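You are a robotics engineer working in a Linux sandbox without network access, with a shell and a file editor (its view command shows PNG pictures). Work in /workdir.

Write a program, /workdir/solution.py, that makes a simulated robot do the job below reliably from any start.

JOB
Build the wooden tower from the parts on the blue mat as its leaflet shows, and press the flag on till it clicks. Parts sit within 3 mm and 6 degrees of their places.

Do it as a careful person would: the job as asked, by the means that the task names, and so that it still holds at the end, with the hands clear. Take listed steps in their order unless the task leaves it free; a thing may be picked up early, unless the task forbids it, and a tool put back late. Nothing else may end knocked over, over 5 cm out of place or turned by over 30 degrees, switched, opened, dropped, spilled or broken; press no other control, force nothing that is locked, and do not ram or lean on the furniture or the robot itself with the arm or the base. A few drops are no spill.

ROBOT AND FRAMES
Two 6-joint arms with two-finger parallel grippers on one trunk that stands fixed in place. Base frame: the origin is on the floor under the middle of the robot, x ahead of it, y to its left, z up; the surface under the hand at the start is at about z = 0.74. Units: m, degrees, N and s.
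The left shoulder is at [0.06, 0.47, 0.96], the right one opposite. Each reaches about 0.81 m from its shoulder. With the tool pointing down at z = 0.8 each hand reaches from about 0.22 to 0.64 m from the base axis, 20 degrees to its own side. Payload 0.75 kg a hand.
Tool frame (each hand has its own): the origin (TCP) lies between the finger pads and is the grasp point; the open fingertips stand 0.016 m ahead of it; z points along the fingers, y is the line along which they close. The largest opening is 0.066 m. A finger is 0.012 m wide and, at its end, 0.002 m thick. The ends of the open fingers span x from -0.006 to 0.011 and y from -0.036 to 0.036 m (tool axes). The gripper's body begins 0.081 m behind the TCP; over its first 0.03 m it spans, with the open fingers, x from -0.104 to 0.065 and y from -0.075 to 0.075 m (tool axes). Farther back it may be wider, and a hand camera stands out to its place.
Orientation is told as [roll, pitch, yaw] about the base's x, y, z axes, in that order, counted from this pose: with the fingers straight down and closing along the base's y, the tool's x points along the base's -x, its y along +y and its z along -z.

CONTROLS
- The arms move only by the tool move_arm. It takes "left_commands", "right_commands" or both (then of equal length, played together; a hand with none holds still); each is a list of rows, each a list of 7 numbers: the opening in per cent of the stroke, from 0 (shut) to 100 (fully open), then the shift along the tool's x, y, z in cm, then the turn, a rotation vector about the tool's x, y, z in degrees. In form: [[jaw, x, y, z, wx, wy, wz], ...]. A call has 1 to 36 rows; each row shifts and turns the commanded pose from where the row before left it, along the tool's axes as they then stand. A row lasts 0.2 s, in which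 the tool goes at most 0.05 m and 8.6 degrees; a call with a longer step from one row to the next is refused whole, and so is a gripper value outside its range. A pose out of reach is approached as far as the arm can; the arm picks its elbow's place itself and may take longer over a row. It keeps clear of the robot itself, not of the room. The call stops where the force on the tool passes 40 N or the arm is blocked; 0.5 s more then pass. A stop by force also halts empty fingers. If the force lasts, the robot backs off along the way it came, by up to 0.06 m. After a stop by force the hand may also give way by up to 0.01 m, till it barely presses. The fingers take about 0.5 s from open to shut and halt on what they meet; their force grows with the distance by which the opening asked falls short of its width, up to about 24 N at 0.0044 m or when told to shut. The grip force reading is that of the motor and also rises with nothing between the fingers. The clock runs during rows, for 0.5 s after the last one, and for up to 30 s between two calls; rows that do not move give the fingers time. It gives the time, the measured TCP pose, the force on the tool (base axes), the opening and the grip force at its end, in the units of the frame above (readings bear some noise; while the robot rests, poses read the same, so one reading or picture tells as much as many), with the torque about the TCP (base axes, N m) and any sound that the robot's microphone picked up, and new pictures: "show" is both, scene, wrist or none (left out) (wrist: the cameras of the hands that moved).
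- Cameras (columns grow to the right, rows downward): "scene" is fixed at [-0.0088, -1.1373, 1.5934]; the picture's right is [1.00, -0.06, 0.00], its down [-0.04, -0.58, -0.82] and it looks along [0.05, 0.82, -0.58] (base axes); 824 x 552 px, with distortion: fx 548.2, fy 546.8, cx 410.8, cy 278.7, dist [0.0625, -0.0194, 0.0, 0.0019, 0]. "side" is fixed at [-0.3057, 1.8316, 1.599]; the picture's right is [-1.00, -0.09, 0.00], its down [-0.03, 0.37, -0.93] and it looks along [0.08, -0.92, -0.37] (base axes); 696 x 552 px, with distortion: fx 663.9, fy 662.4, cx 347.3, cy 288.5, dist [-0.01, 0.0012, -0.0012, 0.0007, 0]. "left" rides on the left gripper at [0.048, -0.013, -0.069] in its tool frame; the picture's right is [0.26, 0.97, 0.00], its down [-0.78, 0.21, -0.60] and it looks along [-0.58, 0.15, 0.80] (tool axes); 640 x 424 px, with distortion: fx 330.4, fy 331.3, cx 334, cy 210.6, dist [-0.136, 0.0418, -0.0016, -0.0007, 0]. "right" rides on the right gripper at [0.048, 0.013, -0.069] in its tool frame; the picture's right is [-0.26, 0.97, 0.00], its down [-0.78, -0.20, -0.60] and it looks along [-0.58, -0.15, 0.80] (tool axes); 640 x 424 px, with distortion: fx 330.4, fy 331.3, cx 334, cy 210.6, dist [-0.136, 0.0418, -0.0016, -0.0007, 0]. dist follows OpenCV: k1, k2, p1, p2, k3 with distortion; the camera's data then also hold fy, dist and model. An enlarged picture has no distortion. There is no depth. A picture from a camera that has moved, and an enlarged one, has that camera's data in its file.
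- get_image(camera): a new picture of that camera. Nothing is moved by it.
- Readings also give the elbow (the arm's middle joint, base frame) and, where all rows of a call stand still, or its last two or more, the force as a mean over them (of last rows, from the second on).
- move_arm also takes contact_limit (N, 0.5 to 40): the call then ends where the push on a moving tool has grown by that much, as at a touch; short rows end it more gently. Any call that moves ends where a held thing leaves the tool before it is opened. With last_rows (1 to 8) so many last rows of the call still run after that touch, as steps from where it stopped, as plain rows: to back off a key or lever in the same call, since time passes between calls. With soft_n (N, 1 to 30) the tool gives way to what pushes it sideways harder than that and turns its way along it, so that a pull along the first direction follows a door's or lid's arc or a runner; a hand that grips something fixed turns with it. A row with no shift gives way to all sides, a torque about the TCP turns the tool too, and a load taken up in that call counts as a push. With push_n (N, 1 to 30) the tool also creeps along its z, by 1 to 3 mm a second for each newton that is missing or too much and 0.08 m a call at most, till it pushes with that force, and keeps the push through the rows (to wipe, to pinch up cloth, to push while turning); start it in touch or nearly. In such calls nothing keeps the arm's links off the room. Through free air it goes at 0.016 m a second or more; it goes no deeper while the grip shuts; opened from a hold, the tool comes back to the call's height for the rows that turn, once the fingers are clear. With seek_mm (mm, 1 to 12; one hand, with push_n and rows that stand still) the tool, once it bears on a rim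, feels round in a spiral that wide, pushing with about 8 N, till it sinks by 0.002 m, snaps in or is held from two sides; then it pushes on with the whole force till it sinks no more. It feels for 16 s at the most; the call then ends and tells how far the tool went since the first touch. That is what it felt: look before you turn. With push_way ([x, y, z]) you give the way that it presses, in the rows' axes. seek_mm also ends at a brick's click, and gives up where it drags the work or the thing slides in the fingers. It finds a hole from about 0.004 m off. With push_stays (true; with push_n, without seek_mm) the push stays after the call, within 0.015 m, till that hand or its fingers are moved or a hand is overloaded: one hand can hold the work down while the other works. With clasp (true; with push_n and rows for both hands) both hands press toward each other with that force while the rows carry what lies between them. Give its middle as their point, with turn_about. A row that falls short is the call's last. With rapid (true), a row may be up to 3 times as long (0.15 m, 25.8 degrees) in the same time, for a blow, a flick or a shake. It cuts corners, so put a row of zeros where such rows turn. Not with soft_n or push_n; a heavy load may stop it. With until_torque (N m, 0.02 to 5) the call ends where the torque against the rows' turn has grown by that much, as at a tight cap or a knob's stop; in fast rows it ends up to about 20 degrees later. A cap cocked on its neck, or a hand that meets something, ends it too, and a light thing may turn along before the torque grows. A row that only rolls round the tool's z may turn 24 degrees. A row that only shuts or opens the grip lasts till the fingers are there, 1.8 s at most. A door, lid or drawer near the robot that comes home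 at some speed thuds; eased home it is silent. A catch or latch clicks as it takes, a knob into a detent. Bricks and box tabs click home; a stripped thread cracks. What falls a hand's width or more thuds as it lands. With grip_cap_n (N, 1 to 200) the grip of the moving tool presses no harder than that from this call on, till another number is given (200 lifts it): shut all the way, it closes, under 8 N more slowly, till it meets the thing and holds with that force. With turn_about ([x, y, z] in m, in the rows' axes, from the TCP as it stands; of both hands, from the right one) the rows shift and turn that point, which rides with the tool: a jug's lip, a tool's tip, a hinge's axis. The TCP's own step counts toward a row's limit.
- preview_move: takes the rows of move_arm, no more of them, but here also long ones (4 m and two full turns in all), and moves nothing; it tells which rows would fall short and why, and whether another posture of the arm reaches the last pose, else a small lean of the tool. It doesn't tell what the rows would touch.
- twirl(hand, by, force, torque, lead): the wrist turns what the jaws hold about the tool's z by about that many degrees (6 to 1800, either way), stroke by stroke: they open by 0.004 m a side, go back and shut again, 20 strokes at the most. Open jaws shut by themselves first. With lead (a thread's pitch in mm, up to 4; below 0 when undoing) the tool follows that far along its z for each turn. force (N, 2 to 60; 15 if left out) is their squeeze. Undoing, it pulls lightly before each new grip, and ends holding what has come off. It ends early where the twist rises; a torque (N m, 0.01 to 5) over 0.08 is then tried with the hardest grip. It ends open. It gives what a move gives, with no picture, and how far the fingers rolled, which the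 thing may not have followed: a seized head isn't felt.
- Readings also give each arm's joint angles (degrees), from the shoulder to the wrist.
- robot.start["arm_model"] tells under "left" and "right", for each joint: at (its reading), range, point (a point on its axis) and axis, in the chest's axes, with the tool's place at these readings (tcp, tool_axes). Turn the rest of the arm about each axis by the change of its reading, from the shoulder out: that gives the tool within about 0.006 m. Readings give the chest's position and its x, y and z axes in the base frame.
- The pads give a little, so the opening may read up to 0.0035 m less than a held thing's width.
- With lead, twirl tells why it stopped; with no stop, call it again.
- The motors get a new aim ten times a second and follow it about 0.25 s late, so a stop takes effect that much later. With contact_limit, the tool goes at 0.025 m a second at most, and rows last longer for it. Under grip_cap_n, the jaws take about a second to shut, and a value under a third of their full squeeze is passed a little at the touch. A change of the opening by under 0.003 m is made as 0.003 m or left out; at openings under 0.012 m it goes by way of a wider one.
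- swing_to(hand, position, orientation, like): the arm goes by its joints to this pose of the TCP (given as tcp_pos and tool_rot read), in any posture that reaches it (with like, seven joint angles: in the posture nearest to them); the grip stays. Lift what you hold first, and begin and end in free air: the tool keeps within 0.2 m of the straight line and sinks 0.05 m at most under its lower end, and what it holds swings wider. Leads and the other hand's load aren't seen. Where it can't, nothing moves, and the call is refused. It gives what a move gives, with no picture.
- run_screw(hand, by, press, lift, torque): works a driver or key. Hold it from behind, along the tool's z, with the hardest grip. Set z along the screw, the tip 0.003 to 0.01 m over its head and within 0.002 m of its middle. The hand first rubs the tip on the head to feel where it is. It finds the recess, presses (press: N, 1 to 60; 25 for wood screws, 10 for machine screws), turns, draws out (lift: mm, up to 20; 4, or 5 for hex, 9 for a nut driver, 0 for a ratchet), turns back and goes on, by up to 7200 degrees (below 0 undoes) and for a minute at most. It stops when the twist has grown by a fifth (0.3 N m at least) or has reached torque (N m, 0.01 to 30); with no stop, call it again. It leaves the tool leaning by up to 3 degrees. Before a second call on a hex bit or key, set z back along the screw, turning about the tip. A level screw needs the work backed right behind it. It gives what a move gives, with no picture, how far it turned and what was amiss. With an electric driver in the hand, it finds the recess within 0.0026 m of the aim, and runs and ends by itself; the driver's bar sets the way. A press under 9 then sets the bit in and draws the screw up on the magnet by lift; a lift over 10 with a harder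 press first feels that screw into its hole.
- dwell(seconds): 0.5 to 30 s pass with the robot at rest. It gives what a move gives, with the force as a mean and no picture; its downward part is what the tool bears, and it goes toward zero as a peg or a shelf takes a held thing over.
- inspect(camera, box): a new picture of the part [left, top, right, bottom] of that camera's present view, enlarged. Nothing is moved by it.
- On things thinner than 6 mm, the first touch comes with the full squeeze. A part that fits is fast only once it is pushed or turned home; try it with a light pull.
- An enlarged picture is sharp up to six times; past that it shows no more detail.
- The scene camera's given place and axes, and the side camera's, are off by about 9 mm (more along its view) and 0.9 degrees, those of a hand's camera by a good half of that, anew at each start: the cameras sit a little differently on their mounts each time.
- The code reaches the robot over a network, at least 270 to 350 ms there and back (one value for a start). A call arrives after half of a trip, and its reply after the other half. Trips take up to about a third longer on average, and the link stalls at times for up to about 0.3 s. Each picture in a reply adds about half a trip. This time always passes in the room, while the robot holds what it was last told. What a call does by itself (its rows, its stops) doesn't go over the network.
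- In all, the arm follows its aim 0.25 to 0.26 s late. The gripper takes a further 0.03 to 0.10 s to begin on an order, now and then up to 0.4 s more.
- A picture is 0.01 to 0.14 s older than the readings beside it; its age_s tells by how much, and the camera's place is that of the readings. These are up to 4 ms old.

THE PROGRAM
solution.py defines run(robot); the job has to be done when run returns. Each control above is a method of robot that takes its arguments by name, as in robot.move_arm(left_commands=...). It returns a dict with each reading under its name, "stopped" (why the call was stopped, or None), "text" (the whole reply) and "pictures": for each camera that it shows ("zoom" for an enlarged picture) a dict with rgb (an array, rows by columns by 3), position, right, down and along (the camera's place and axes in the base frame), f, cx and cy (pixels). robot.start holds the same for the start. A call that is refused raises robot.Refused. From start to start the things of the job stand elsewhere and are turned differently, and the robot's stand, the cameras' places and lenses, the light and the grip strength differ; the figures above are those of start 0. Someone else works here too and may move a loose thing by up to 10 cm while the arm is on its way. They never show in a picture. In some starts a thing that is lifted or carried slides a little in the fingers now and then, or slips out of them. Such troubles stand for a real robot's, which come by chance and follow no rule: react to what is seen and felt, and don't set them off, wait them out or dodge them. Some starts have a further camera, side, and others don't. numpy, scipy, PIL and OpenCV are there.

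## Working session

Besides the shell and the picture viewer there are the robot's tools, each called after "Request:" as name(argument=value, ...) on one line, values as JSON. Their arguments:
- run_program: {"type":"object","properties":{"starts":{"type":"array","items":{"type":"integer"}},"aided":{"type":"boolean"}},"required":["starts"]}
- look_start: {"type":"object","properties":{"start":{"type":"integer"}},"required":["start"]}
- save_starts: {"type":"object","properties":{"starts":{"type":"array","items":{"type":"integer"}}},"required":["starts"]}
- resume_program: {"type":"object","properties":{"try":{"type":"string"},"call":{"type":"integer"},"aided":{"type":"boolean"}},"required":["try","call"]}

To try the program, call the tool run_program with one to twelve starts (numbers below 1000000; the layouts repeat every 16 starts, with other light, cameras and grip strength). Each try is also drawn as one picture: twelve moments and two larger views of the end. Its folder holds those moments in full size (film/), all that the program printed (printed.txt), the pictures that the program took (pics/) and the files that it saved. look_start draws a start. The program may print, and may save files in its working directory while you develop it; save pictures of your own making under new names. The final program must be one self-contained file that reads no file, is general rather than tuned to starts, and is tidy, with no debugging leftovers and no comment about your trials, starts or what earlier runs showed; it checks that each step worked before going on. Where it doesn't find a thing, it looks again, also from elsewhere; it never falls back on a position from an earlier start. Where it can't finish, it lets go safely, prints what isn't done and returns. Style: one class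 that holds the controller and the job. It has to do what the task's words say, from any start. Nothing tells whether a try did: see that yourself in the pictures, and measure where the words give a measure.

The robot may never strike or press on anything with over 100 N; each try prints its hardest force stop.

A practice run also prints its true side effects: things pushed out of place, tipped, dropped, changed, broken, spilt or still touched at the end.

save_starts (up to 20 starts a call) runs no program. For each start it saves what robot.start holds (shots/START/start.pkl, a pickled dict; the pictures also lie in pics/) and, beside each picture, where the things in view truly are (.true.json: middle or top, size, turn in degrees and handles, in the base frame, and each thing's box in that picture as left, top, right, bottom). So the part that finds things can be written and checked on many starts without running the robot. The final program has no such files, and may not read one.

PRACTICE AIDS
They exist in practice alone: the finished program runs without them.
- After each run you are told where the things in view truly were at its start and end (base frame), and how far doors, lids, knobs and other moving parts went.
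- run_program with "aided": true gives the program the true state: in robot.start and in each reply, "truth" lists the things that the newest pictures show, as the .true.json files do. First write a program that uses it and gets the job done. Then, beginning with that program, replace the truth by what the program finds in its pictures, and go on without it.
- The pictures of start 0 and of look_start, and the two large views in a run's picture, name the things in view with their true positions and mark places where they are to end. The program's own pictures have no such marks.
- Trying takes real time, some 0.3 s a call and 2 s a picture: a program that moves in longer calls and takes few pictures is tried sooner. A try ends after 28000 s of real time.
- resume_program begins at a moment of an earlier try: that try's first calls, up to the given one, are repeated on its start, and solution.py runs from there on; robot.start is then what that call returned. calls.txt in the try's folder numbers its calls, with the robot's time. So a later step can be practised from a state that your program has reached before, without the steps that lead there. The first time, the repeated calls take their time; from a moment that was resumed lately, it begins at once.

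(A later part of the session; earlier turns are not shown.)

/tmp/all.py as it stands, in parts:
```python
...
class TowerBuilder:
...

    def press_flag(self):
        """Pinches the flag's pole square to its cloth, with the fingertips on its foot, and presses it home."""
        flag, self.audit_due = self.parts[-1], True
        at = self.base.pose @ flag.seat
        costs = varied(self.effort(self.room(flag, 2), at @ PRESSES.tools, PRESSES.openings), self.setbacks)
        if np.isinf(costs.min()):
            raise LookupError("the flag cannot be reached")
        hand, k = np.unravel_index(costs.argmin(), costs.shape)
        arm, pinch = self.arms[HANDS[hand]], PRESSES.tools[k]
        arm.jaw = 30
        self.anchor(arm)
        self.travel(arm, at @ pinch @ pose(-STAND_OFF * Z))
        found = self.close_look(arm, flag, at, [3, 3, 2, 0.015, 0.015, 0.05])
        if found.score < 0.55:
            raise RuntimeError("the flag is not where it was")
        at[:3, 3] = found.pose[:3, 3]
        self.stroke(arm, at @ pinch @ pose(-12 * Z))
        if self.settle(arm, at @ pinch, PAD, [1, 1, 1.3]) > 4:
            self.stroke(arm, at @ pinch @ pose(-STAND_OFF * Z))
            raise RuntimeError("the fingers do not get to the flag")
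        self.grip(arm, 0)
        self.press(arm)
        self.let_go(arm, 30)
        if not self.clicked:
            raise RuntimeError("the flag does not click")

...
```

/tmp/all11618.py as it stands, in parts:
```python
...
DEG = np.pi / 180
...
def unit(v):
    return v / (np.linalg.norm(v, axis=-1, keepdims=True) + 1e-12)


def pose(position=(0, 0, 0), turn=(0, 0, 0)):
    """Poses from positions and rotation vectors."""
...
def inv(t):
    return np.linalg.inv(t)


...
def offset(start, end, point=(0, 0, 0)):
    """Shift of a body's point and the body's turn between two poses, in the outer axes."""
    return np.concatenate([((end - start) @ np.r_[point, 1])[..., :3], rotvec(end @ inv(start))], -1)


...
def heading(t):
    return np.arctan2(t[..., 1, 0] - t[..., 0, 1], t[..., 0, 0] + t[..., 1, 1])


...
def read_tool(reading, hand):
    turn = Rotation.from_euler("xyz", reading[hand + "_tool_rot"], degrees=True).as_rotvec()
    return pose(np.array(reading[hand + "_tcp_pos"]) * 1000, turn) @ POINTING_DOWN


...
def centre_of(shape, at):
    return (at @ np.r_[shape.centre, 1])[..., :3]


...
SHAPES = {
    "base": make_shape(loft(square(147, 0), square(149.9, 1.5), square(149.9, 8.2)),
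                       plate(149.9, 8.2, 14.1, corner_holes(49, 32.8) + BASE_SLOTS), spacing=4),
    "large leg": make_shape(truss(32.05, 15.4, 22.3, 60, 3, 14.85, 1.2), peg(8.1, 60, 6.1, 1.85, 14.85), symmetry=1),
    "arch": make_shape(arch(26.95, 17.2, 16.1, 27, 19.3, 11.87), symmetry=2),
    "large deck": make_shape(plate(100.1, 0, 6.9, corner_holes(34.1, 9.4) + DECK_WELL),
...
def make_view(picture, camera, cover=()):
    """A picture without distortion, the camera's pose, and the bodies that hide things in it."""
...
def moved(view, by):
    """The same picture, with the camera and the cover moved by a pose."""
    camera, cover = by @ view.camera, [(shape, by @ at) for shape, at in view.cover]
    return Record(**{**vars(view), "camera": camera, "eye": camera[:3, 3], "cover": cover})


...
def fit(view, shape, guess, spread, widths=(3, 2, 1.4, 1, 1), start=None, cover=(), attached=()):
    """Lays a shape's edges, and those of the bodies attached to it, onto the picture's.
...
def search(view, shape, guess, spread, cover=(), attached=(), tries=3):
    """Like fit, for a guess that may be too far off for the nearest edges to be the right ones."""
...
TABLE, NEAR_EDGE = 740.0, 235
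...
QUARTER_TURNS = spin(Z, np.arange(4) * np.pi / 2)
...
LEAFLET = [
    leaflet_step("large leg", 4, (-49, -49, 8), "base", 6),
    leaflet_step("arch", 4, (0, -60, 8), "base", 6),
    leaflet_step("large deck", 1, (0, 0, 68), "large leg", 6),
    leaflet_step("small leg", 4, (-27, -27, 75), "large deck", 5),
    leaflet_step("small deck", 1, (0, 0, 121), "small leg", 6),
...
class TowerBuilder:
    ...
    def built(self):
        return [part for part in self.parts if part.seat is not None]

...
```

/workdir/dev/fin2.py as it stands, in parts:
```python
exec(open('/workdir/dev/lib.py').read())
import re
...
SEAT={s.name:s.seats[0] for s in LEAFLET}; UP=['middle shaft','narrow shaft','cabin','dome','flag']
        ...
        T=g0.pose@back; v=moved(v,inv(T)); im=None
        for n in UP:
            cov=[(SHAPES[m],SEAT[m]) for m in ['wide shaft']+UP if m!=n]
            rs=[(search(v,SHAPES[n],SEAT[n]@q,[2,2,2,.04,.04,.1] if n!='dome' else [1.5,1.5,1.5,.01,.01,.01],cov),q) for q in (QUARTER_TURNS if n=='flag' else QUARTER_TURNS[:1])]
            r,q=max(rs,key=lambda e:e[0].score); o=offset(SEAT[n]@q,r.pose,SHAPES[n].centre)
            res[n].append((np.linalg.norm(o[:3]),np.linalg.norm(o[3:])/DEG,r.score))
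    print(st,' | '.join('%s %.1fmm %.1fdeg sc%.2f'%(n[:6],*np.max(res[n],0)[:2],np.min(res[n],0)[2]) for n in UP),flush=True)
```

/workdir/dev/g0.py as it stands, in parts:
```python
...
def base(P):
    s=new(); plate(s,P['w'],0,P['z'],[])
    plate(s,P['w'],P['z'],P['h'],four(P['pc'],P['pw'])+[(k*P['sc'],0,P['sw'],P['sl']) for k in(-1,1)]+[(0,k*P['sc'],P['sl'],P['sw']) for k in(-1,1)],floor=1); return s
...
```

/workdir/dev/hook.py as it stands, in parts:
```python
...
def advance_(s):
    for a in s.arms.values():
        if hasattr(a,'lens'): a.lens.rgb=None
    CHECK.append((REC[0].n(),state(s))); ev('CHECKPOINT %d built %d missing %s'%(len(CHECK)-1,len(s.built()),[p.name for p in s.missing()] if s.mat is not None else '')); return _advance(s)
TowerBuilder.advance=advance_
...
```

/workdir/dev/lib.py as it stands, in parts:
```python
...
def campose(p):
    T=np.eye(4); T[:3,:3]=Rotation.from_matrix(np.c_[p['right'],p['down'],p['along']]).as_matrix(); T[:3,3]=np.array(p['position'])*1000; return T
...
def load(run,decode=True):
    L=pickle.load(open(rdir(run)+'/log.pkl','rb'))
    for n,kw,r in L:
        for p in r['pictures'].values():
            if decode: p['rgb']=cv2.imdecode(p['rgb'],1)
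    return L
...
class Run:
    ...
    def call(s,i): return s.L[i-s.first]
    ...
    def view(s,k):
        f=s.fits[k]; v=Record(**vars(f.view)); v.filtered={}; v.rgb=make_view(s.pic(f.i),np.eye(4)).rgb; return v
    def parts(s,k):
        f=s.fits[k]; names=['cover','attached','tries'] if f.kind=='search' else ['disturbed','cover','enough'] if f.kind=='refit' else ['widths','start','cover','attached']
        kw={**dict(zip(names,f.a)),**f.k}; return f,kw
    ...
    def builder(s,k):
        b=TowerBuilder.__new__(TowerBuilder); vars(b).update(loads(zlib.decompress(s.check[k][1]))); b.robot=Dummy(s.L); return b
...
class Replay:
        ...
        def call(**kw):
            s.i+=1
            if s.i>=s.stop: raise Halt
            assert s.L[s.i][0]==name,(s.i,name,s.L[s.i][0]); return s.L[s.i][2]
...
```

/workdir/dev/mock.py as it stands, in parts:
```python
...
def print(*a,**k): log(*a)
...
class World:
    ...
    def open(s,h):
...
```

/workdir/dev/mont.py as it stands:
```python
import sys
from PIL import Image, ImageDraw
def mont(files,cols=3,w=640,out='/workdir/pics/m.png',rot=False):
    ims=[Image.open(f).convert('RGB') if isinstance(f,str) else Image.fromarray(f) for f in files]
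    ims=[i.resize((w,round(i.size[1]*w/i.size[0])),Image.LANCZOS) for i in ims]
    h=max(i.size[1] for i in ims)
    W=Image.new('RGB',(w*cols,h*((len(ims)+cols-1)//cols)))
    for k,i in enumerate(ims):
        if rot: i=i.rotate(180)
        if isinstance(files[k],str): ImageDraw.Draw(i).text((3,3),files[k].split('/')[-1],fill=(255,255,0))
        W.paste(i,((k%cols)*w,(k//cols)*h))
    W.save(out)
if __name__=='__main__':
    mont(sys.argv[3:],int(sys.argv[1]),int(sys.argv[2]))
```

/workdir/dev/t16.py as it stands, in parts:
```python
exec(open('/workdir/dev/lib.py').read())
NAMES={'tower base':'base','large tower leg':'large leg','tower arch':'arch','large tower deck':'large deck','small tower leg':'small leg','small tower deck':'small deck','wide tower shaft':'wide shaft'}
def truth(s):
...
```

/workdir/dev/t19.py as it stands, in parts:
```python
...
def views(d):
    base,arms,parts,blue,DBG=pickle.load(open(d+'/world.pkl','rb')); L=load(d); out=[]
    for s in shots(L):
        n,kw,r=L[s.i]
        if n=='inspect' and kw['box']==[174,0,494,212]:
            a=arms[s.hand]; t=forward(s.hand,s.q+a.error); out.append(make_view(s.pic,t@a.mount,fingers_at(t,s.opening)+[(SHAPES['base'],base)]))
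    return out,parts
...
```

```bash
cd /workdir; python3 - <<'EOF'
s=open('dev/fin2.py').read()
s=s.replace("res[n].append((np.linalg.norm(o[:3]),np.linalg.norm(o[3:])/DEG,r.score))","res[n].append((o,r.information,unit(centre_of(SHAPES[n],SEAT[n])-v.eye)))")
s=s[:s.index("    print(st,")]+'''    out={}
    for n in UP:
        Is=[]
        for o,I,ray in res[n]:
            C=inv(I+1e-6*np.eye(6)); C[:3,:3]+=25*np.outer(ray,ray); Is.append(inv(C))
        out[n]=np.linalg.solve(sum(Is)+np.diag([0,0,0,1,1,1e2 if n=='dome' else 0]),sum(I@e[0] for I,e in zip(Is,res[n])))*U
    print(st,' '.join('%s %.1f/%.1f'%(n[:3],np.linalg.norm(out[n][:3]),np.linalg.norm(out[n][3:])*(n!='dome')) for n in UP[:4]),'| flag',out['flag'].round(1),'along ray',[round(float(o[:3]@r),1) for o,I,r in res['flag']],'yaw',[round(float(o[5]/DEG),1) for o,I,r in res['flag']],flush=True)
'''
open('dev/fin3.py','w').write(s)
EOF
seq 76 87 | PAR=1 OMP_NUM_THREADS=1 timeout 560 xargs -P 2 -n 6 python3 dev/fin3.py | sort
```

```text
76 mid 0.4/0.4 nar 0.6/0.4 cab 0.9/0.9 dom 1.1/0.0 | flag [-0.9  0.5  0.3 -0.4 -0.1  0.2] along ray [1.4, 2.5] yaw [-0.6, 0.9]
77 mid 0.2/0.7 nar 0.7/0.7 cab 1.0/0.5 dom 1.6/0.0 | flag [-0.3 -1.1 -0.   0.6  0.6 -5.3] along ray [1.1, 1.2] yaw [-6.0, -4.9]
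78 mid 0.2/0.6 nar 0.4/0.7 cab 0.6/1.8 dom 0.6/0.0 | flag [ 0.9 -0.5 -0.2  0.3  0.6  0.3] along ray [2.7, 1.9] yaw [0.6, -0.2]
79 mid 0.3/0.7 nar 0.7/0.8 cab 1.2/1.2 dom 1.5/0.0 | flag [-1.5  0.  -0.7  0.2  0.1 -0.7] along ray [0.7, 2.7] yaw [-0.8, -0.8]
80 mid 0.5/1.0 nar 1.0/0.9 cab 1.2/1.8 dom 1.8/0.0 | flag [ 0.3 -2.1  0.1  0.5  0.4  0.6] along ray [1.3, 0.6] yaw [-0.2, 1.8]
81 mid 0.5/0.8 nar 0.9/0.7 cab 0.7/1.0 dom 0.8/0.0 | flag [ 0.9  0.8 -0.1 -0.7  0.3  1.3] along ray [1.7, 2.7] yaw [1.8, 0.9]
82 mid 0.3/0.8 nar 0.5/0.7 cab 0.8/1.4 dom 1.1/0.0 | flag [ 1.3 -0.2 -0.1  0.1  0.9 -0.5] along ray [2.2, 1.2] yaw [-1.6, 0.3]
83 mid 0.2/0.8 nar 0.5/0.9 cab 0.7/1.2 dom 0.6/0.0 | flag [ 1.  -0.5 -0.3  0.7  0.5  4.2] along ray [1.6, 2.9] yaw [4.7, 3.7]
84 mid 0.2/0.5 nar 0.4/0.8 cab 0.9/1.4 dom 1.2/0.0 | flag [ 1.2 -0.7 -0.3  0.5  1.   0.5] along ray [1.7, 1.4] yaw [0.3, 0.7]
85 mid 0.2/0.3 nar 0.5/0.4 cab 0.7/1.5 dom 1.6/0.0 | flag [ 1.1 -1.3 -0.2  0.4  0.1  2.1] along ray [2.5, 1.3] yaw [2.2, 2.1]
86 mid 0.1/0.6 nar 0.6/1.0 cab 0.8/1.0 dom 1.3/0.0 | flag [ 1.2  0.3 -0.3 -0.3  0.4  0.5] along ray [2.7, 1.8] yaw [1.0, 0.4]
87 mid 0.3/0.7 nar 0.6/1.0 cab 0.6/1.2 dom 0.8/0.0 | flag [-0.7  0.8 -0.2 -0.4 -0.5  0.2] along ray [2.0, 0.8] yaw [0.0, 0.1]
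```

```bash
cd /workdir; cat > dev/t_lean.py <<'EOF'
exec(open('/workdir/dev/lib.py').read())
import collections
rows=collections.defaultdict(list)
first=True
for d in sorted(glob.glob('/workdir/runs/026_start*')):
    L=load(d,False); evs=[l.split() for l in open(d+'/ev.txt')]
    marks=[(int(e[0]),'built%02d'%int(e[5])) for e in evs if len(e)>5 and e[2]=='CHECKPOINT']
    pf=[int(e[0]) for e in evs if len(e)>2 and e[2]=='press_flag']
    last={}
    for i,(n,kw,r) in enumerate(L):
        T=r.get('truth')
        if not T or n!='inspect': continue
        if first: print(T[0]); first=False
        stage=[m for k,m in marks if k<i][-1]
        if pf and i>pf[0]+8: stage='pressed'
        by=collections.defaultdict(list)
        for t in T: by[t['name'] if 'name' in t else t['what']].append(np.array(t['middle'])*1000)
        if 'tower base' not in by: continue
        b=by['tower base'][0]
        for nm,z,c in (('large tower leg',781,4),('large tower deck',814,1),('small tower leg',841,4),('small tower deck',867,1),('wide tower shaft',893,1)):
            ps=[p for p in by.get(nm,[]) if abs(p[2]-z)<.6 and np.linalg.norm((p-b)[:2])<70]
            if len(ps)==c: last[stage,nm]=(np.mean(ps,0)-b)[:2]
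    for k,v in last.items(): rows[k].append(v)
for st in sorted({k[0] for k in rows}):
    print(st,' | '.join('%s n%d %s'%(nm.replace('tower ',''),len(rows[st,nm]),np.mean(rows[st,nm],0).round(1)) for nm in ('large tower leg','large tower deck','small tower leg','small tower deck','wide tower shaft') if rows.get((st,nm))))
EOF
python3 dev/t_lean.py; grep -A22 " press right\| press left" runs/026_start64/ev.txt | cut -c1-120 | head -30
```

```text
{'name': 'tower base', 'centre': [0.533, -0.097, 0.747], 'size': [0.15, 0.15, 0.014], 'yaw': -84.0, 'tilt': 0, 'foot_top_z': [0.74, 0.754]}
737 1803s  press right
738 1804s     pad [ 365.2   -6.8 1030.5] F [-3.5, -8.3, 0.5] w 0.8
739 1806s     pad [ 365.3   -6.3 1030. ] F [-1.3, -3.4, 7.3] w 0.8
740 1807s     pad [ 365.6   -5.5 1029.5] F [-1.5, -1.9, 11.1] w 0.8
741 1808s     pad [ 365.7   -5.3 1029.2] F [-1.3, -1.6, 13.4] w 0.8
742 1810s     pad [ 366.2   -5.4 1028.7] F [0.0, 3.4, 17.7] w 0.8
743 1811s   !! ['heard: snap'] None
743 1811s     pad [ 366.    -5.6 1027.6] F [2.4, 8.5, 23.6] w 0.8
744 1813s     pad [ 366.5   -6.2 1033.3] F [-5.5, -13.8, -5.8] w 0.8
746 1816s    mv miss [ 0.4  0.3  1.5  0.1 -0.2 -0.4] F [-0.7, -0.1, -4.8] w 30.7
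746 1816s CHECKPOINT 42 built 20 missing []
746 1816s audit
750 1831s    #583 examine search base sc 0.77 seen 0.74 [-1.8  1.6 -0.2 -0.2  0.6 -0.4]
753 1843s    #599 examine search base sc 0.75 seen 0.74 [-2.3  3.   3.4  0.2  0.6  0. ]
756 1858s    #615 examine search base sc 0.77 seen 0.47 [-1.1  0.5 -1.2 -0.3  0.5 -0.4]
759 1869s    #621 examine search base sc 0.76 seen 0.49 [-0.4  1.3  0.6 -0.3  0.8 -0.3]
759 1869s CHECKPOINT 43 built 20 missing []Traceback (most recent call last):
  File "/workdir/dev/t_lean.py", line 17, in <module>
    for t in T: by[t['name'] if 'name' in t else t['what']].append(np.array(t['middle'])*1000)
                                                                            ~^^^^^^^^^^
KeyError: 'middle'
```

```bash
cd /workdir; sed -i "s/t\['middle'\]/t['centre']/; s/if first: print(T\[0\]); first=False/pass/" dev/t_lean.py; python3 dev/t_lean.py
```

```text
built03 large leg n12 [ 0.1 -0.2]
built04 large leg n12 [-0.1 -0.1]
built05 large leg n12 [-0.  -0.2]
built06 large leg n12 [ 0.1 -0.2]
built07 large leg n12 [ 0.1 -0.1]
built08 large leg n12 [ 0.1 -0. ] | large deck n12 [0.2 0.2]
built09 large leg n12 [ 0.2 -0.2] | large deck n12 [ 0.2 -0.5]
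built10 large leg n12 [ 0.3 -0.2] | large deck n12 [ 0.3 -0.4]
built11 large leg n12 [ 0.2 -0.2] | large deck n12 [ 0.3 -0.2]
built12 large leg n12 [ 0.3 -0.2] | large deck n12 [ 0.4 -0.4] | small leg n12 [ 0.6 -0.5]
built13 large leg n12 [ 0.4 -0.1] | large deck n12 [ 0.5 -0.3] | small leg n12 [ 0.7 -0.4] | small deck n12 [ 0.8 -0.2]
built14 large leg n12 [0.4 0. ] | large deck n12 [ 0.5 -0.2] | small leg n12 [ 0.8 -0.1] | small deck n12 [1.2 0. ] | wide shaft n12 [1.  0.1]
built15 large leg n12 [0.3 0. ] | large deck n12 [ 0.6 -0.2] | small leg n12 [ 0.9 -0.1] | small deck n12 [1.2 0.1] | wide shaft n12 [1.2 0.1]
built16 large leg n12 [0.4 0.1] | large deck n12 [ 0.6 -0.1] | small leg n12 [0.9 0. ] | small deck n12 [1.2 0. ] | wide shaft n12 [1.4 0.2]
built17 large leg n12 [0.4 0.1] | large deck n12 [ 0.6 -0.1] | small leg n12 [0.9 0.1] | small deck n12 [1.2 0. ] | wide shaft n12 [1.3 0.2]
built18 large leg n12 [0.4 0.1] | large deck n12 [ 0.6 -0.1] | small leg n12 [1.  0.1] | small deck n12 [1.2 0.1] | wide shaft n12 [1.3 0.2]
built19 large leg n12 [0.4 0.1] | large deck n12 [ 0.7 -0.1] | small leg n12 [1.  0.1] | small deck n12 [1.2 0.2] | wide shaft n12 [1.4 0.2]
built20 large leg n12 [0.4 0.1] | large deck n12 [ 0.7 -0.1] | small leg n12 [1.  0.1] | small deck n12 [1.2 0.2] | wide shaft n12 [1.4 0.2]
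pressed large leg n12 [0.4 0.1] | large deck n12 [ 0.6 -0.1] | small leg n12 [1.  0.1] | small deck n12 [1.2 0.2] | wide shaft n12 [1.3 0.2]
```

```bash
cd /workdir; cat > dev/t_lean2.py <<'EOF'
exec(open('/workdir/dev/lib.py').read())
def joint(views,parts):
    """views: list of [(index,found)]"""
    n=len(parts); N=3*n+6*len(views); H=np.diag(np.r_[np.tile([3,3,.1],n),np.tile([5,5,5,.006,.006,.03],len(views))]**-2.); g=np.zeros(N)
    H[:3,:3]+=1e9*np.eye(3)
    for v,fits in enumerate(views):
        for k,f in fits:
            p=parts[k]; A=np.zeros((6,N)); A[[0,1,5],3*k+np.arange(3)]=1
            M=np.eye(6); M[:3,3:]=np.cross(np.eye(3),centre_of(p.shape,p.seat)).T; A[:,3*n+6*v:3*n+6*v+6]=M
            I=inv(inv(f.information+1e-6*np.eye(6))+np.diag([.15,.15,.15,.002,.002,.002])**2)
            H+=A.T@I@A; g+=A.T@I@offset(p.seat,f.pose,p.shape.centre)
    return np.linalg.solve(H,g)[:3*n].reshape(n,3)
for d in sys.argv[1:]:
    R=Run(d); b=R.builder(len(R.check)-1); parts=[b.base]+b.built()
    ks=[k for k,f in enumerate(R.fits) if f.ctx=='examine' and f.kind=='search']
    cps=[c[0] for c in R.check]
    for stage in (-3,-1) :
        hi=cps[stage]; lo=cps[stage-1]; views=[]
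        kk=[k for k in ks if lo<R.fits[k].i<=hi]
        if not kk: continue
        for k in kk:
            v=moved(R.view(k),inv(R.fits[k].r.pose)); fits=[]
            for j,p in enumerate(parts):
                f=fit(v,p.shape,p.seat,[2,2,2,.03,.03,.05],(4,3,2,1.4,1,1),cover=[(q.shape,q.seat) for q in parts if q is not p])
                if f.score>.55 and f.seen>.3 and p.name!='dome' and not(p.name=='flag' and stage==-3): fits.append((j,f))
            views.append(fits)
        s=joint(views,parts); Rb=b.base.pose[:2,:2]; W={p.name:Rb@s[j,:2] for j,p in enumerate(parts)}
        T=[t for i in range(lo,hi+1) for t in (R.call(i)[2].get('truth') or [])]; tr={t['name']:np.array(t['centre'])*1000 for t in T}
        print(d[-2:],stage,'true sd',(tr['small tower deck']-tr['tower base'])[:2],'ws',(tr['wide tower shaft']-tr['tower base'])[:2],'est',*['%s %s'%(n[:2]+n.split()[-1][0],W[n].round(1)) for n in ('small deck','wide shaft','middle shaft','narrow shaft','cabin','flag')],flush=True)
EOF
ls -d runs/026_start* | PAR=1 OMP_NUM_THREADS=1 timeout 560 xargs -P 2 -n 6 python3 dev/t_lean2.py | sort -k2,2 -k1,1
```

```text
64 -1 true sd [1. 0.] ws [1. 0.] est smd [1.1 0.3] wis [1.1 0.5] mis [1.1 0.6] nas [1.1 0.8] cac [1.5 1.1] flf [0.7 0.9]
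65 -1 true sd [2. 0.] ws [2. 0.] est smd [ 1.5 -0.1] wis [ 1.7 -0.4] mis [ 1.9 -0.5] nas [ 2.1 -0.7] cac [ 2.3 -0.9] flf [ 2.5 -0.9]
66 -1 true sd [1. 0.] ws [1. 0.] est smd [ 0.9 -0.4] wis [ 1.1 -0.2] mis [ 1.1 -0.3] nas [ 1.1 -0.5] cac [ 1.4 -0.7] flf [ 1.7 -1. ]
67 -1 true sd [2. 0.] ws [2. 0.] est smd [1.5 0.4] wis [1.6 0.2] mis [ 1.6 -0. ] nas [ 1.7 -0.2] cac [ 2.  -0.5] flf [ 2.  -0.7]
68 -1 true sd [1. 0.] ws [1. 0.] est smd [0.9 0.1] wis [ 1.  -0.1] mis [ 1.1 -0.2] nas [ 1.1 -0.3] cac [ 1.6 -0.6] flf [ 1.3 -0.7]
69 -1 true sd [1. 0.] ws [1. 0.] est smd [ 0.8 -0.2] wis [ 0.8 -0.5] mis [ 1.  -0.4] nas [ 1.2 -0.7] cac [ 1.4 -0.9] flf [ 1.6 -1. ]
70 -1 true sd [1. 1.] ws [1. 1.] est smd [1.1 0.5] wis [1.4 0.8] mis [1.7 1. ] nas [1.6 1.1] cac [1.9 1.4] flf [2.2 1.6]
71 -1 true sd [1. 0.] ws [1. 0.] est smd [ 1.  -0.2] wis [ 1.5 -0.2] mis [ 1.7 -0.4] nas [ 2.  -0.4] cac [ 2.2 -0.5] flf [ 2.5 -0.2]
72 -1 true sd [2. 1.] ws [2. 2.] est smd [1.3 0.8] wis [1.2 1. ] mis [0.9 1.2] nas [0.8 1.3] cac [1.2 1.4] flf [0.6 1.1]
73 -1 true sd [1. 0.] ws [2. 0.] est smd [1.2 0. ] wis [ 1.2 -0.3] mis [ 1.  -0.4] nas [ 1.  -0.2] cac [1.3 0.1] flf [0.9 0.2]
74 -1 true sd [0. 0.] ws [0. 0.] est smd [-0.1 -0.7] wis [-0.3 -0.6] mis [-0.2 -0.6] nas [-0.5 -0.4] cac [-0.5 -0.2] flf [-0.9 -0.3]
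75 -1 true sd [2. 0.] ws [2. 0.] est smd [1.6 0.1] wis [1.6 0.4] mis [1.5 0.8] nas [1.4 0.6] cac [1.8 0.3] flf [1.4 0.2]
64 -3 true sd [1. 0.] ws [1. 0.] est smd [1.2 0.5] wis [1.2 0.7] mis [1.2 0.8] nas [1.2 1. ] cac [1.1 1.3] flf [0. 0.]
65 -3 true sd [2. 0.] ws [2. 0.] est smd [ 1.6 -0.1] wis [ 1.8 -0.4] mis [ 1.8 -0.5] nas [ 2.  -0.6] cac [ 2.1 -0.8] flf [0. 0.]
66 -3 true sd [1. 0.] ws [1. 0.] est smd [ 1.  -0.4] wis [ 1.2 -0.2] mis [ 1.1 -0.4] nas [ 1.1 -0.7] cac [ 1.4 -0.9] flf [0. 0.]
67 -3 true sd [2. 1.] ws [2. 1.] est smd [1.4 0.4] wis [1.5 0.7] mis [1.5 0.9] nas [1.5 1.1] cac [1.9 1.4] flf [0. 0.]
68 -3 true sd [1. 0.] ws [1. 0.] est smd [0.9 0.1] wis [0.9 0. ] mis [ 1. -0.] nas [ 1. -0.] cac [ 1.4 -0.3] flf [0. 0.]
69 -3 true sd [1. 0.] ws [1. 0.] est smd [ 0.8 -0.1] wis [ 0.8 -0.4] mis [ 1.  -0.1] nas [ 1.2 -0.4] cac [ 1.5 -0.6] flf [0. 0.]
70 -3 true sd [1. 1.] ws [2. 1.] est smd [1.2 0.5] wis [1.5 0.8] mis [1.8 1. ] nas [1.7 1.2] cac [2.  1.4] flf [0. 0.]
71 -3 true sd [ 1. -1.] ws [ 1. -1.] est smd [ 1.  -0.2] wis [ 1.5 -0.2] mis [ 1.7 -0.4] nas [ 1.9 -0.4] cac [ 1.8 -0.5] flf [0. 0.]
72 -3 true sd [2. 1.] ws [2. 2.] est smd [1.3 0.8] wis [1.2 1.1] mis [1.  1.3] nas [0.8 1.4] cac [1.2 1.6] flf [0. 0.]
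73 -3 true sd [1. 0.] ws [2. 0.] est smd [1.3 0.1] wis [ 1.2 -0.2] mis [ 1.1 -0.3] nas [ 1.  -0.1] cac [1.3 0.1] flf [0. 0.]
74 -3 true sd [0. 0.] ws [0. 0.] est smd [-0.  -0.6] wis [-0.2 -0.7] mis [-0.1 -0.7] nas [-0.4 -0.5] cac [-0.4 -0.3] flf [0. 0.]
75 -3 true sd [2. 0.] ws [2. 0.] est smd [1.7 0.1] wis [1.8 0.4] mis [1.6 0.8] nas [1.4 0.5] cac [1.6 0.2] flf [0. 0.]
```

```bash
cd /workdir; cat > dev/fin4.py <<'EOF'
# fin4.py DIR:x,y,yaw ... : lean of each level off the base's axis and yaws, from the last audit's pictures (and the one before the press)
exec(open('/workdir/dev/lib.py').read())
src=open('/workdir/dev/t_lean2.py').read(); exec(src[src.index('def joint'):src.index('for d in sys')])
for a in sys.argv[1:]:
    d,b=a.split(':'); x,y,w=map(float,b.split(',')); B=pose([x,y,TABLE],w*DEG*Z)
    fs=sorted(glob.glob('/workdir/runs/%s/pics/*_zoom.png'%d),key=lambda f:int(os.path.basename(f).split('_')[0]))
    parts=[Record(name='base',shape=SHAPES['base'],seat=np.eye(4))]+[Record(name=s.name,shape=SHAPES[s.name],seat=t) for s in LEAFLET for t in s.seats]
    def look(f):
        p=json.load(open(f[:-3]+'json')); p['rgb']=cv2.imread(f)[...,::-1].copy(); v=make_view(p,campose(p))
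        att=[(q.shape,q.seat) for q in parts[1:-1]]
        g=search(v,parts[0].shape,B,[12,12,12,.012,.012,.02],attached=att,tries=8); g=fit(v,parts[0].shape,g.pose,[9,9,9,.05,.05,.05],(4,3,2,1.4,1,1),attached=att)
        return moved(v,inv(g.pose)),g.score
    def flag(v):
        rs=[(search(v,SHAPES['flag'],LEAFLET[-1].seats[0]@q,[2,2,2,.02,.02,.1]),q) for q in QUARTER_TURNS]; return max(rs,key=lambda e:e[0].score)
    vs=[look(f) for f in fs[-4:]]; parts[-1].seat=LEAFLET[-1].seats[0]@flag(vs[-1][0])[1]; views=[]
    for v,_ in vs:
        fits=[]
        for j,p in enumerate(parts):
            f=fit(v,p.shape,p.seat,[2,2,2,.03,.03,.08],(4,3,2,1.4,1,1),cover=[(q.shape,q.seat) for q in parts if q is not p])
            if f.score>.55 and f.seen>.3 and p.name!='dome': fits.append((j,f))
        views.append(fits)
    s=joint(views,parts); W={p.name:np.r_[B[:2,:2]@s[j,:2],s[j,2]/DEG] for j,p in enumerate(parts)}
    before=[round(float(heading(inv(parts[-1].seat)@flag(look(f)[0])[0].pose)/DEG),1) for f in fs[-7:-5]]
    print(d[-3:],'sc %.2f'%min(sc for _,sc in vs),*['%s %s'%(n[:2]+n.split()[-1][0],W[n][:2].round(1)) for n in ('small deck','wide shaft','cabin','flag')],'MAX %.1f'%np.linalg.norm(s[:,:2],axis=1).max(),'yaw max %.1f flag %.1f before press'%(abs(s[:-1,2]).max()/DEG,W['flag'][2]),before,flush=True)
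EOF
echo 76:360,58,-89 77:355,18,-91 78:356,0,-91 79:362,-5,-92 80:362,-7,-91 81:359,-4,179 82:410,24,-88 83:354,-9,-92 84:362,48,-87 85:361,14,-92 86:359,-6,-92 87:357,18,91 | tr ' ' '\n' | sed 's/^/027_start/' | PAR=1 OMP_NUM_THREADS=1 timeout 570 xargs -P 2 -n 6 python3 dev/fin4.py | sort
```

```text
t76 sc 0.71 smd [ 0.9 -0.7] wis [ 0.5 -0.6] cac [ 0.5 -0. ] flf [ 0.8 -0.1] MAX 1.2 yaw max 0.5 flag 0.1 before press [-1.1, 0.4]
t77 sc 0.74 smd [0.4 0.6] wis [0.5 0.9] cac [0.2 1.5] flf [0.5 1.7] MAX 1.8 yaw max 0.4 flag -5.3 before press [-0.9, 0.6]
t78 sc 0.65 smd [1.4 0.3] wis [1.7 0.5] cac [2.1 0.6] flf [2.2 0.4] MAX 2.2 yaw max 0.5 flag 0.2 before press [1.8, 0.9]
t79 sc 0.69 smd [ 1.1 -0.5] wis [ 1.2 -0.5] cac [1.7 0.4] flf [1.4 0.6] MAX 1.7 yaw max 0.7 flag -0.4 before press [-1.1, -0.7]
t80 sc 0.43 smd [1.7 0.6] wis [1.2 0.4] cac [-0.1 -0.3] flf [0. 0.] MAX 1.8 yaw max 1.6 flag 0.0 before press [89.7, 91.3]
t81 sc 0.72 smd [1.7 0.8] wis [1.9 1. ] cac [2.  1.4] flf [1.9 1.3] MAX 2.4 yaw max 1.0 flag 1.3 before press [0.4, 0.1]
t82 sc 0.72 smd [1.1 0.5] wis [0.9 0.8] cac [1.1 0.7] flf [1.  0.5] MAX 1.2 yaw max 0.8 flag -0.6 before press [-2.1, -0.1]
t83 sc 0.66 smd [1.5 1. ] wis [1.7 1.1] cac [2.3 1.1] flf [2.1 1. ] MAX 2.5 yaw max 1.5 flag 3.6 before press [6.0, 5.8]
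t84 sc 0.74 smd [1.2 0.5] wis [1.1 0.8] cac [1.4 0.8] flf [1.  0.7] MAX 1.6 yaw max 1.0 flag 0.5 before press [-0.1, 0.8]
t85 sc 0.71 smd [1.2 0.5] wis [1.4 0.5] cac [1.8 0.1] flf [ 1.3 -0.4] MAX 1.8 yaw max 1.4 flag 2.5 before press [3.2, 2.8]
t86 sc 0.43 smd [1.7 0.3] wis [0.9 0.8] cac [0.7 1.2] flf [0.  0.8] MAX 1.7 yaw max 2.5 flag 0.5 before press [2.1, 0.9]
t87 sc 0.63 smd [ 1.5 -0.7] wis [ 1.7 -0.4] cac [ 2.1 -0.6] flf [ 2.  -0.8] MAX 2.2 yaw max 0.8 flag 0.5 before press [-0.5, 0.1]
```

```bash
cd /workdir; cat > dev/t_fyaw.py <<'EOF'
exec(open('/workdir/dev/lib.py').read())
for d in sorted(glob.glob('/workdir/runs/026_start*')):
    R=Run(d); F=SHAPES['flag']; b=R.builder(len(R.check)-1); seat=b.parts[-1].seat; out=[]
    for k,f in enumerate(R.fits):
        if f.shape is not F: continue
        if f.ctx=='examine':
            r=fit(R.view(k),F,f.r.pose,[2,2,2,.01,.01,.2]); out.append('A%.1f'%(heading(inv(seat)@r.pose)/DEG))
        elif f.ctx in('press_flag',): out.append('| P%.1f(sd%.1f) |'%(heading(inv(f.guess)@f.r.pose)/DEG,np.sqrt(inv(f.r.information)[5,5])/DEG))
        elif f.ctx=='leave_seated': out.append('L%.1f'%(heading(inv(b.base.pose@seat)@f.r.pose)/DEG))
        elif f.ctx=='check_held': out.append('h%.1f(%.1f)'%(np.linalg.norm(offset(f.guess,f.r.pose)[3:])/DEG,np.sqrt(np.trace(inv(f.r.information+1e-6*np.eye(6))[3:,3:]))/DEG))
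    evs=[l.split() for l in open(d+'/ev.txt')]; p=[e for e in evs if len(e)>2 and e[2]=='press'][-1]; i0=int(p[0]); h=p[3]
    ts=[read_tool(R.call(i)[2],h) for i in range(i0,i0+8) if h+'_tcp_pos' in R.call(i)[2]]
    print(d[-2:],*out,'tool yaw',[round(float(offset(ts[0],t)[5]/DEG),1) for t in ts[1::2]])
EOF
python3 dev/t_fyaw.py
```

```text
64 h0.7(0.7) h2.1(0.5) h0.2(0.3) L0.5 A0.9 A0.7 | P0.0(sd0.3) | A0.8 A0.3 tool yaw [-0.1, 0.1, -0.2, -0.5]
65 h1.0(0.5) h0.2(0.3) L0.2 A1.1 A0.1 | P0.0(sd0.3) | A0.7 A-0.5 tool yaw [0.2, -0.0, 0.0, 0.1]
66 h1.6(0.7) h0.3(0.4) L-0.2 A-1.5 A-0.2 | P-0.3(sd0.3) | A-1.6 A-0.0 tool yaw [0.1, 0.1, -0.2, -0.3]
67 h1.3(0.4) h0.1(0.3) L0.4 A-0.8 A0.1 | P0.6(sd0.3) | A-1.5 A0.1 tool yaw [-0.1, -0.1, -0.0, -0.1]
68 h1.0(0.9) h0.5(2.0) h0.6(1.5) L1.1 A-0.0 A1.6 | P1.3(sd0.3) | A-0.4 A1.0 tool yaw [0.1, 0.1, -0.0, 0.0]
69 h0.5(15.1) h0.8(8.3) L-2.4 A-1.4 A-2.4 | P-1.8(sd0.4) | A-0.9 A-2.1 tool yaw [-0.1, 0.0, 0.1, 0.2]
70 h3.2(0.5) h0.1(0.4) L0.3 A-0.3 A0.0 | P0.2(sd0.3) | A0.7 A0.4 tool yaw [-0.1, -0.0, 0.1, 0.0]
71 h0.4(0.5) h0.2(0.5) L-0.1 A0.4 A-0.9 | P-0.2(sd0.3) | A0.4 A-1.5 tool yaw [0.1, -0.0, -0.1, -0.0]
72 h0.8(10.1) h0.2(7.7) L0.7 A7.4 A8.2 | P8.0(sd0.3) | A0.6 A1.2 tool yaw [0.0, 0.1, -0.0, -0.2]
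73 h0.2(0.5) h0.3(0.3) L0.1 A0.0 A-0.0 | P0.1(sd0.3) | A-0.2 A-0.5 tool yaw [-0.0, -0.0, 0.1, -0.1]
74 h0.8(9.3) h0.6(8.7) L2.0 A7.0 A6.4 | P8.0(sd0.3) | A1.9 A0.9 tool yaw [0.1, 0.0, -0.2, -0.5]
75 h0.3(0.9) h0.4(1.2) h1.3(0.6) h0.2(0.4) L0.4 A0.3 A1.2 | P0.9(sd0.2) | A0.1 A1.1 tool yaw [-0.1, -0.0, -0.1, -0.1]
```

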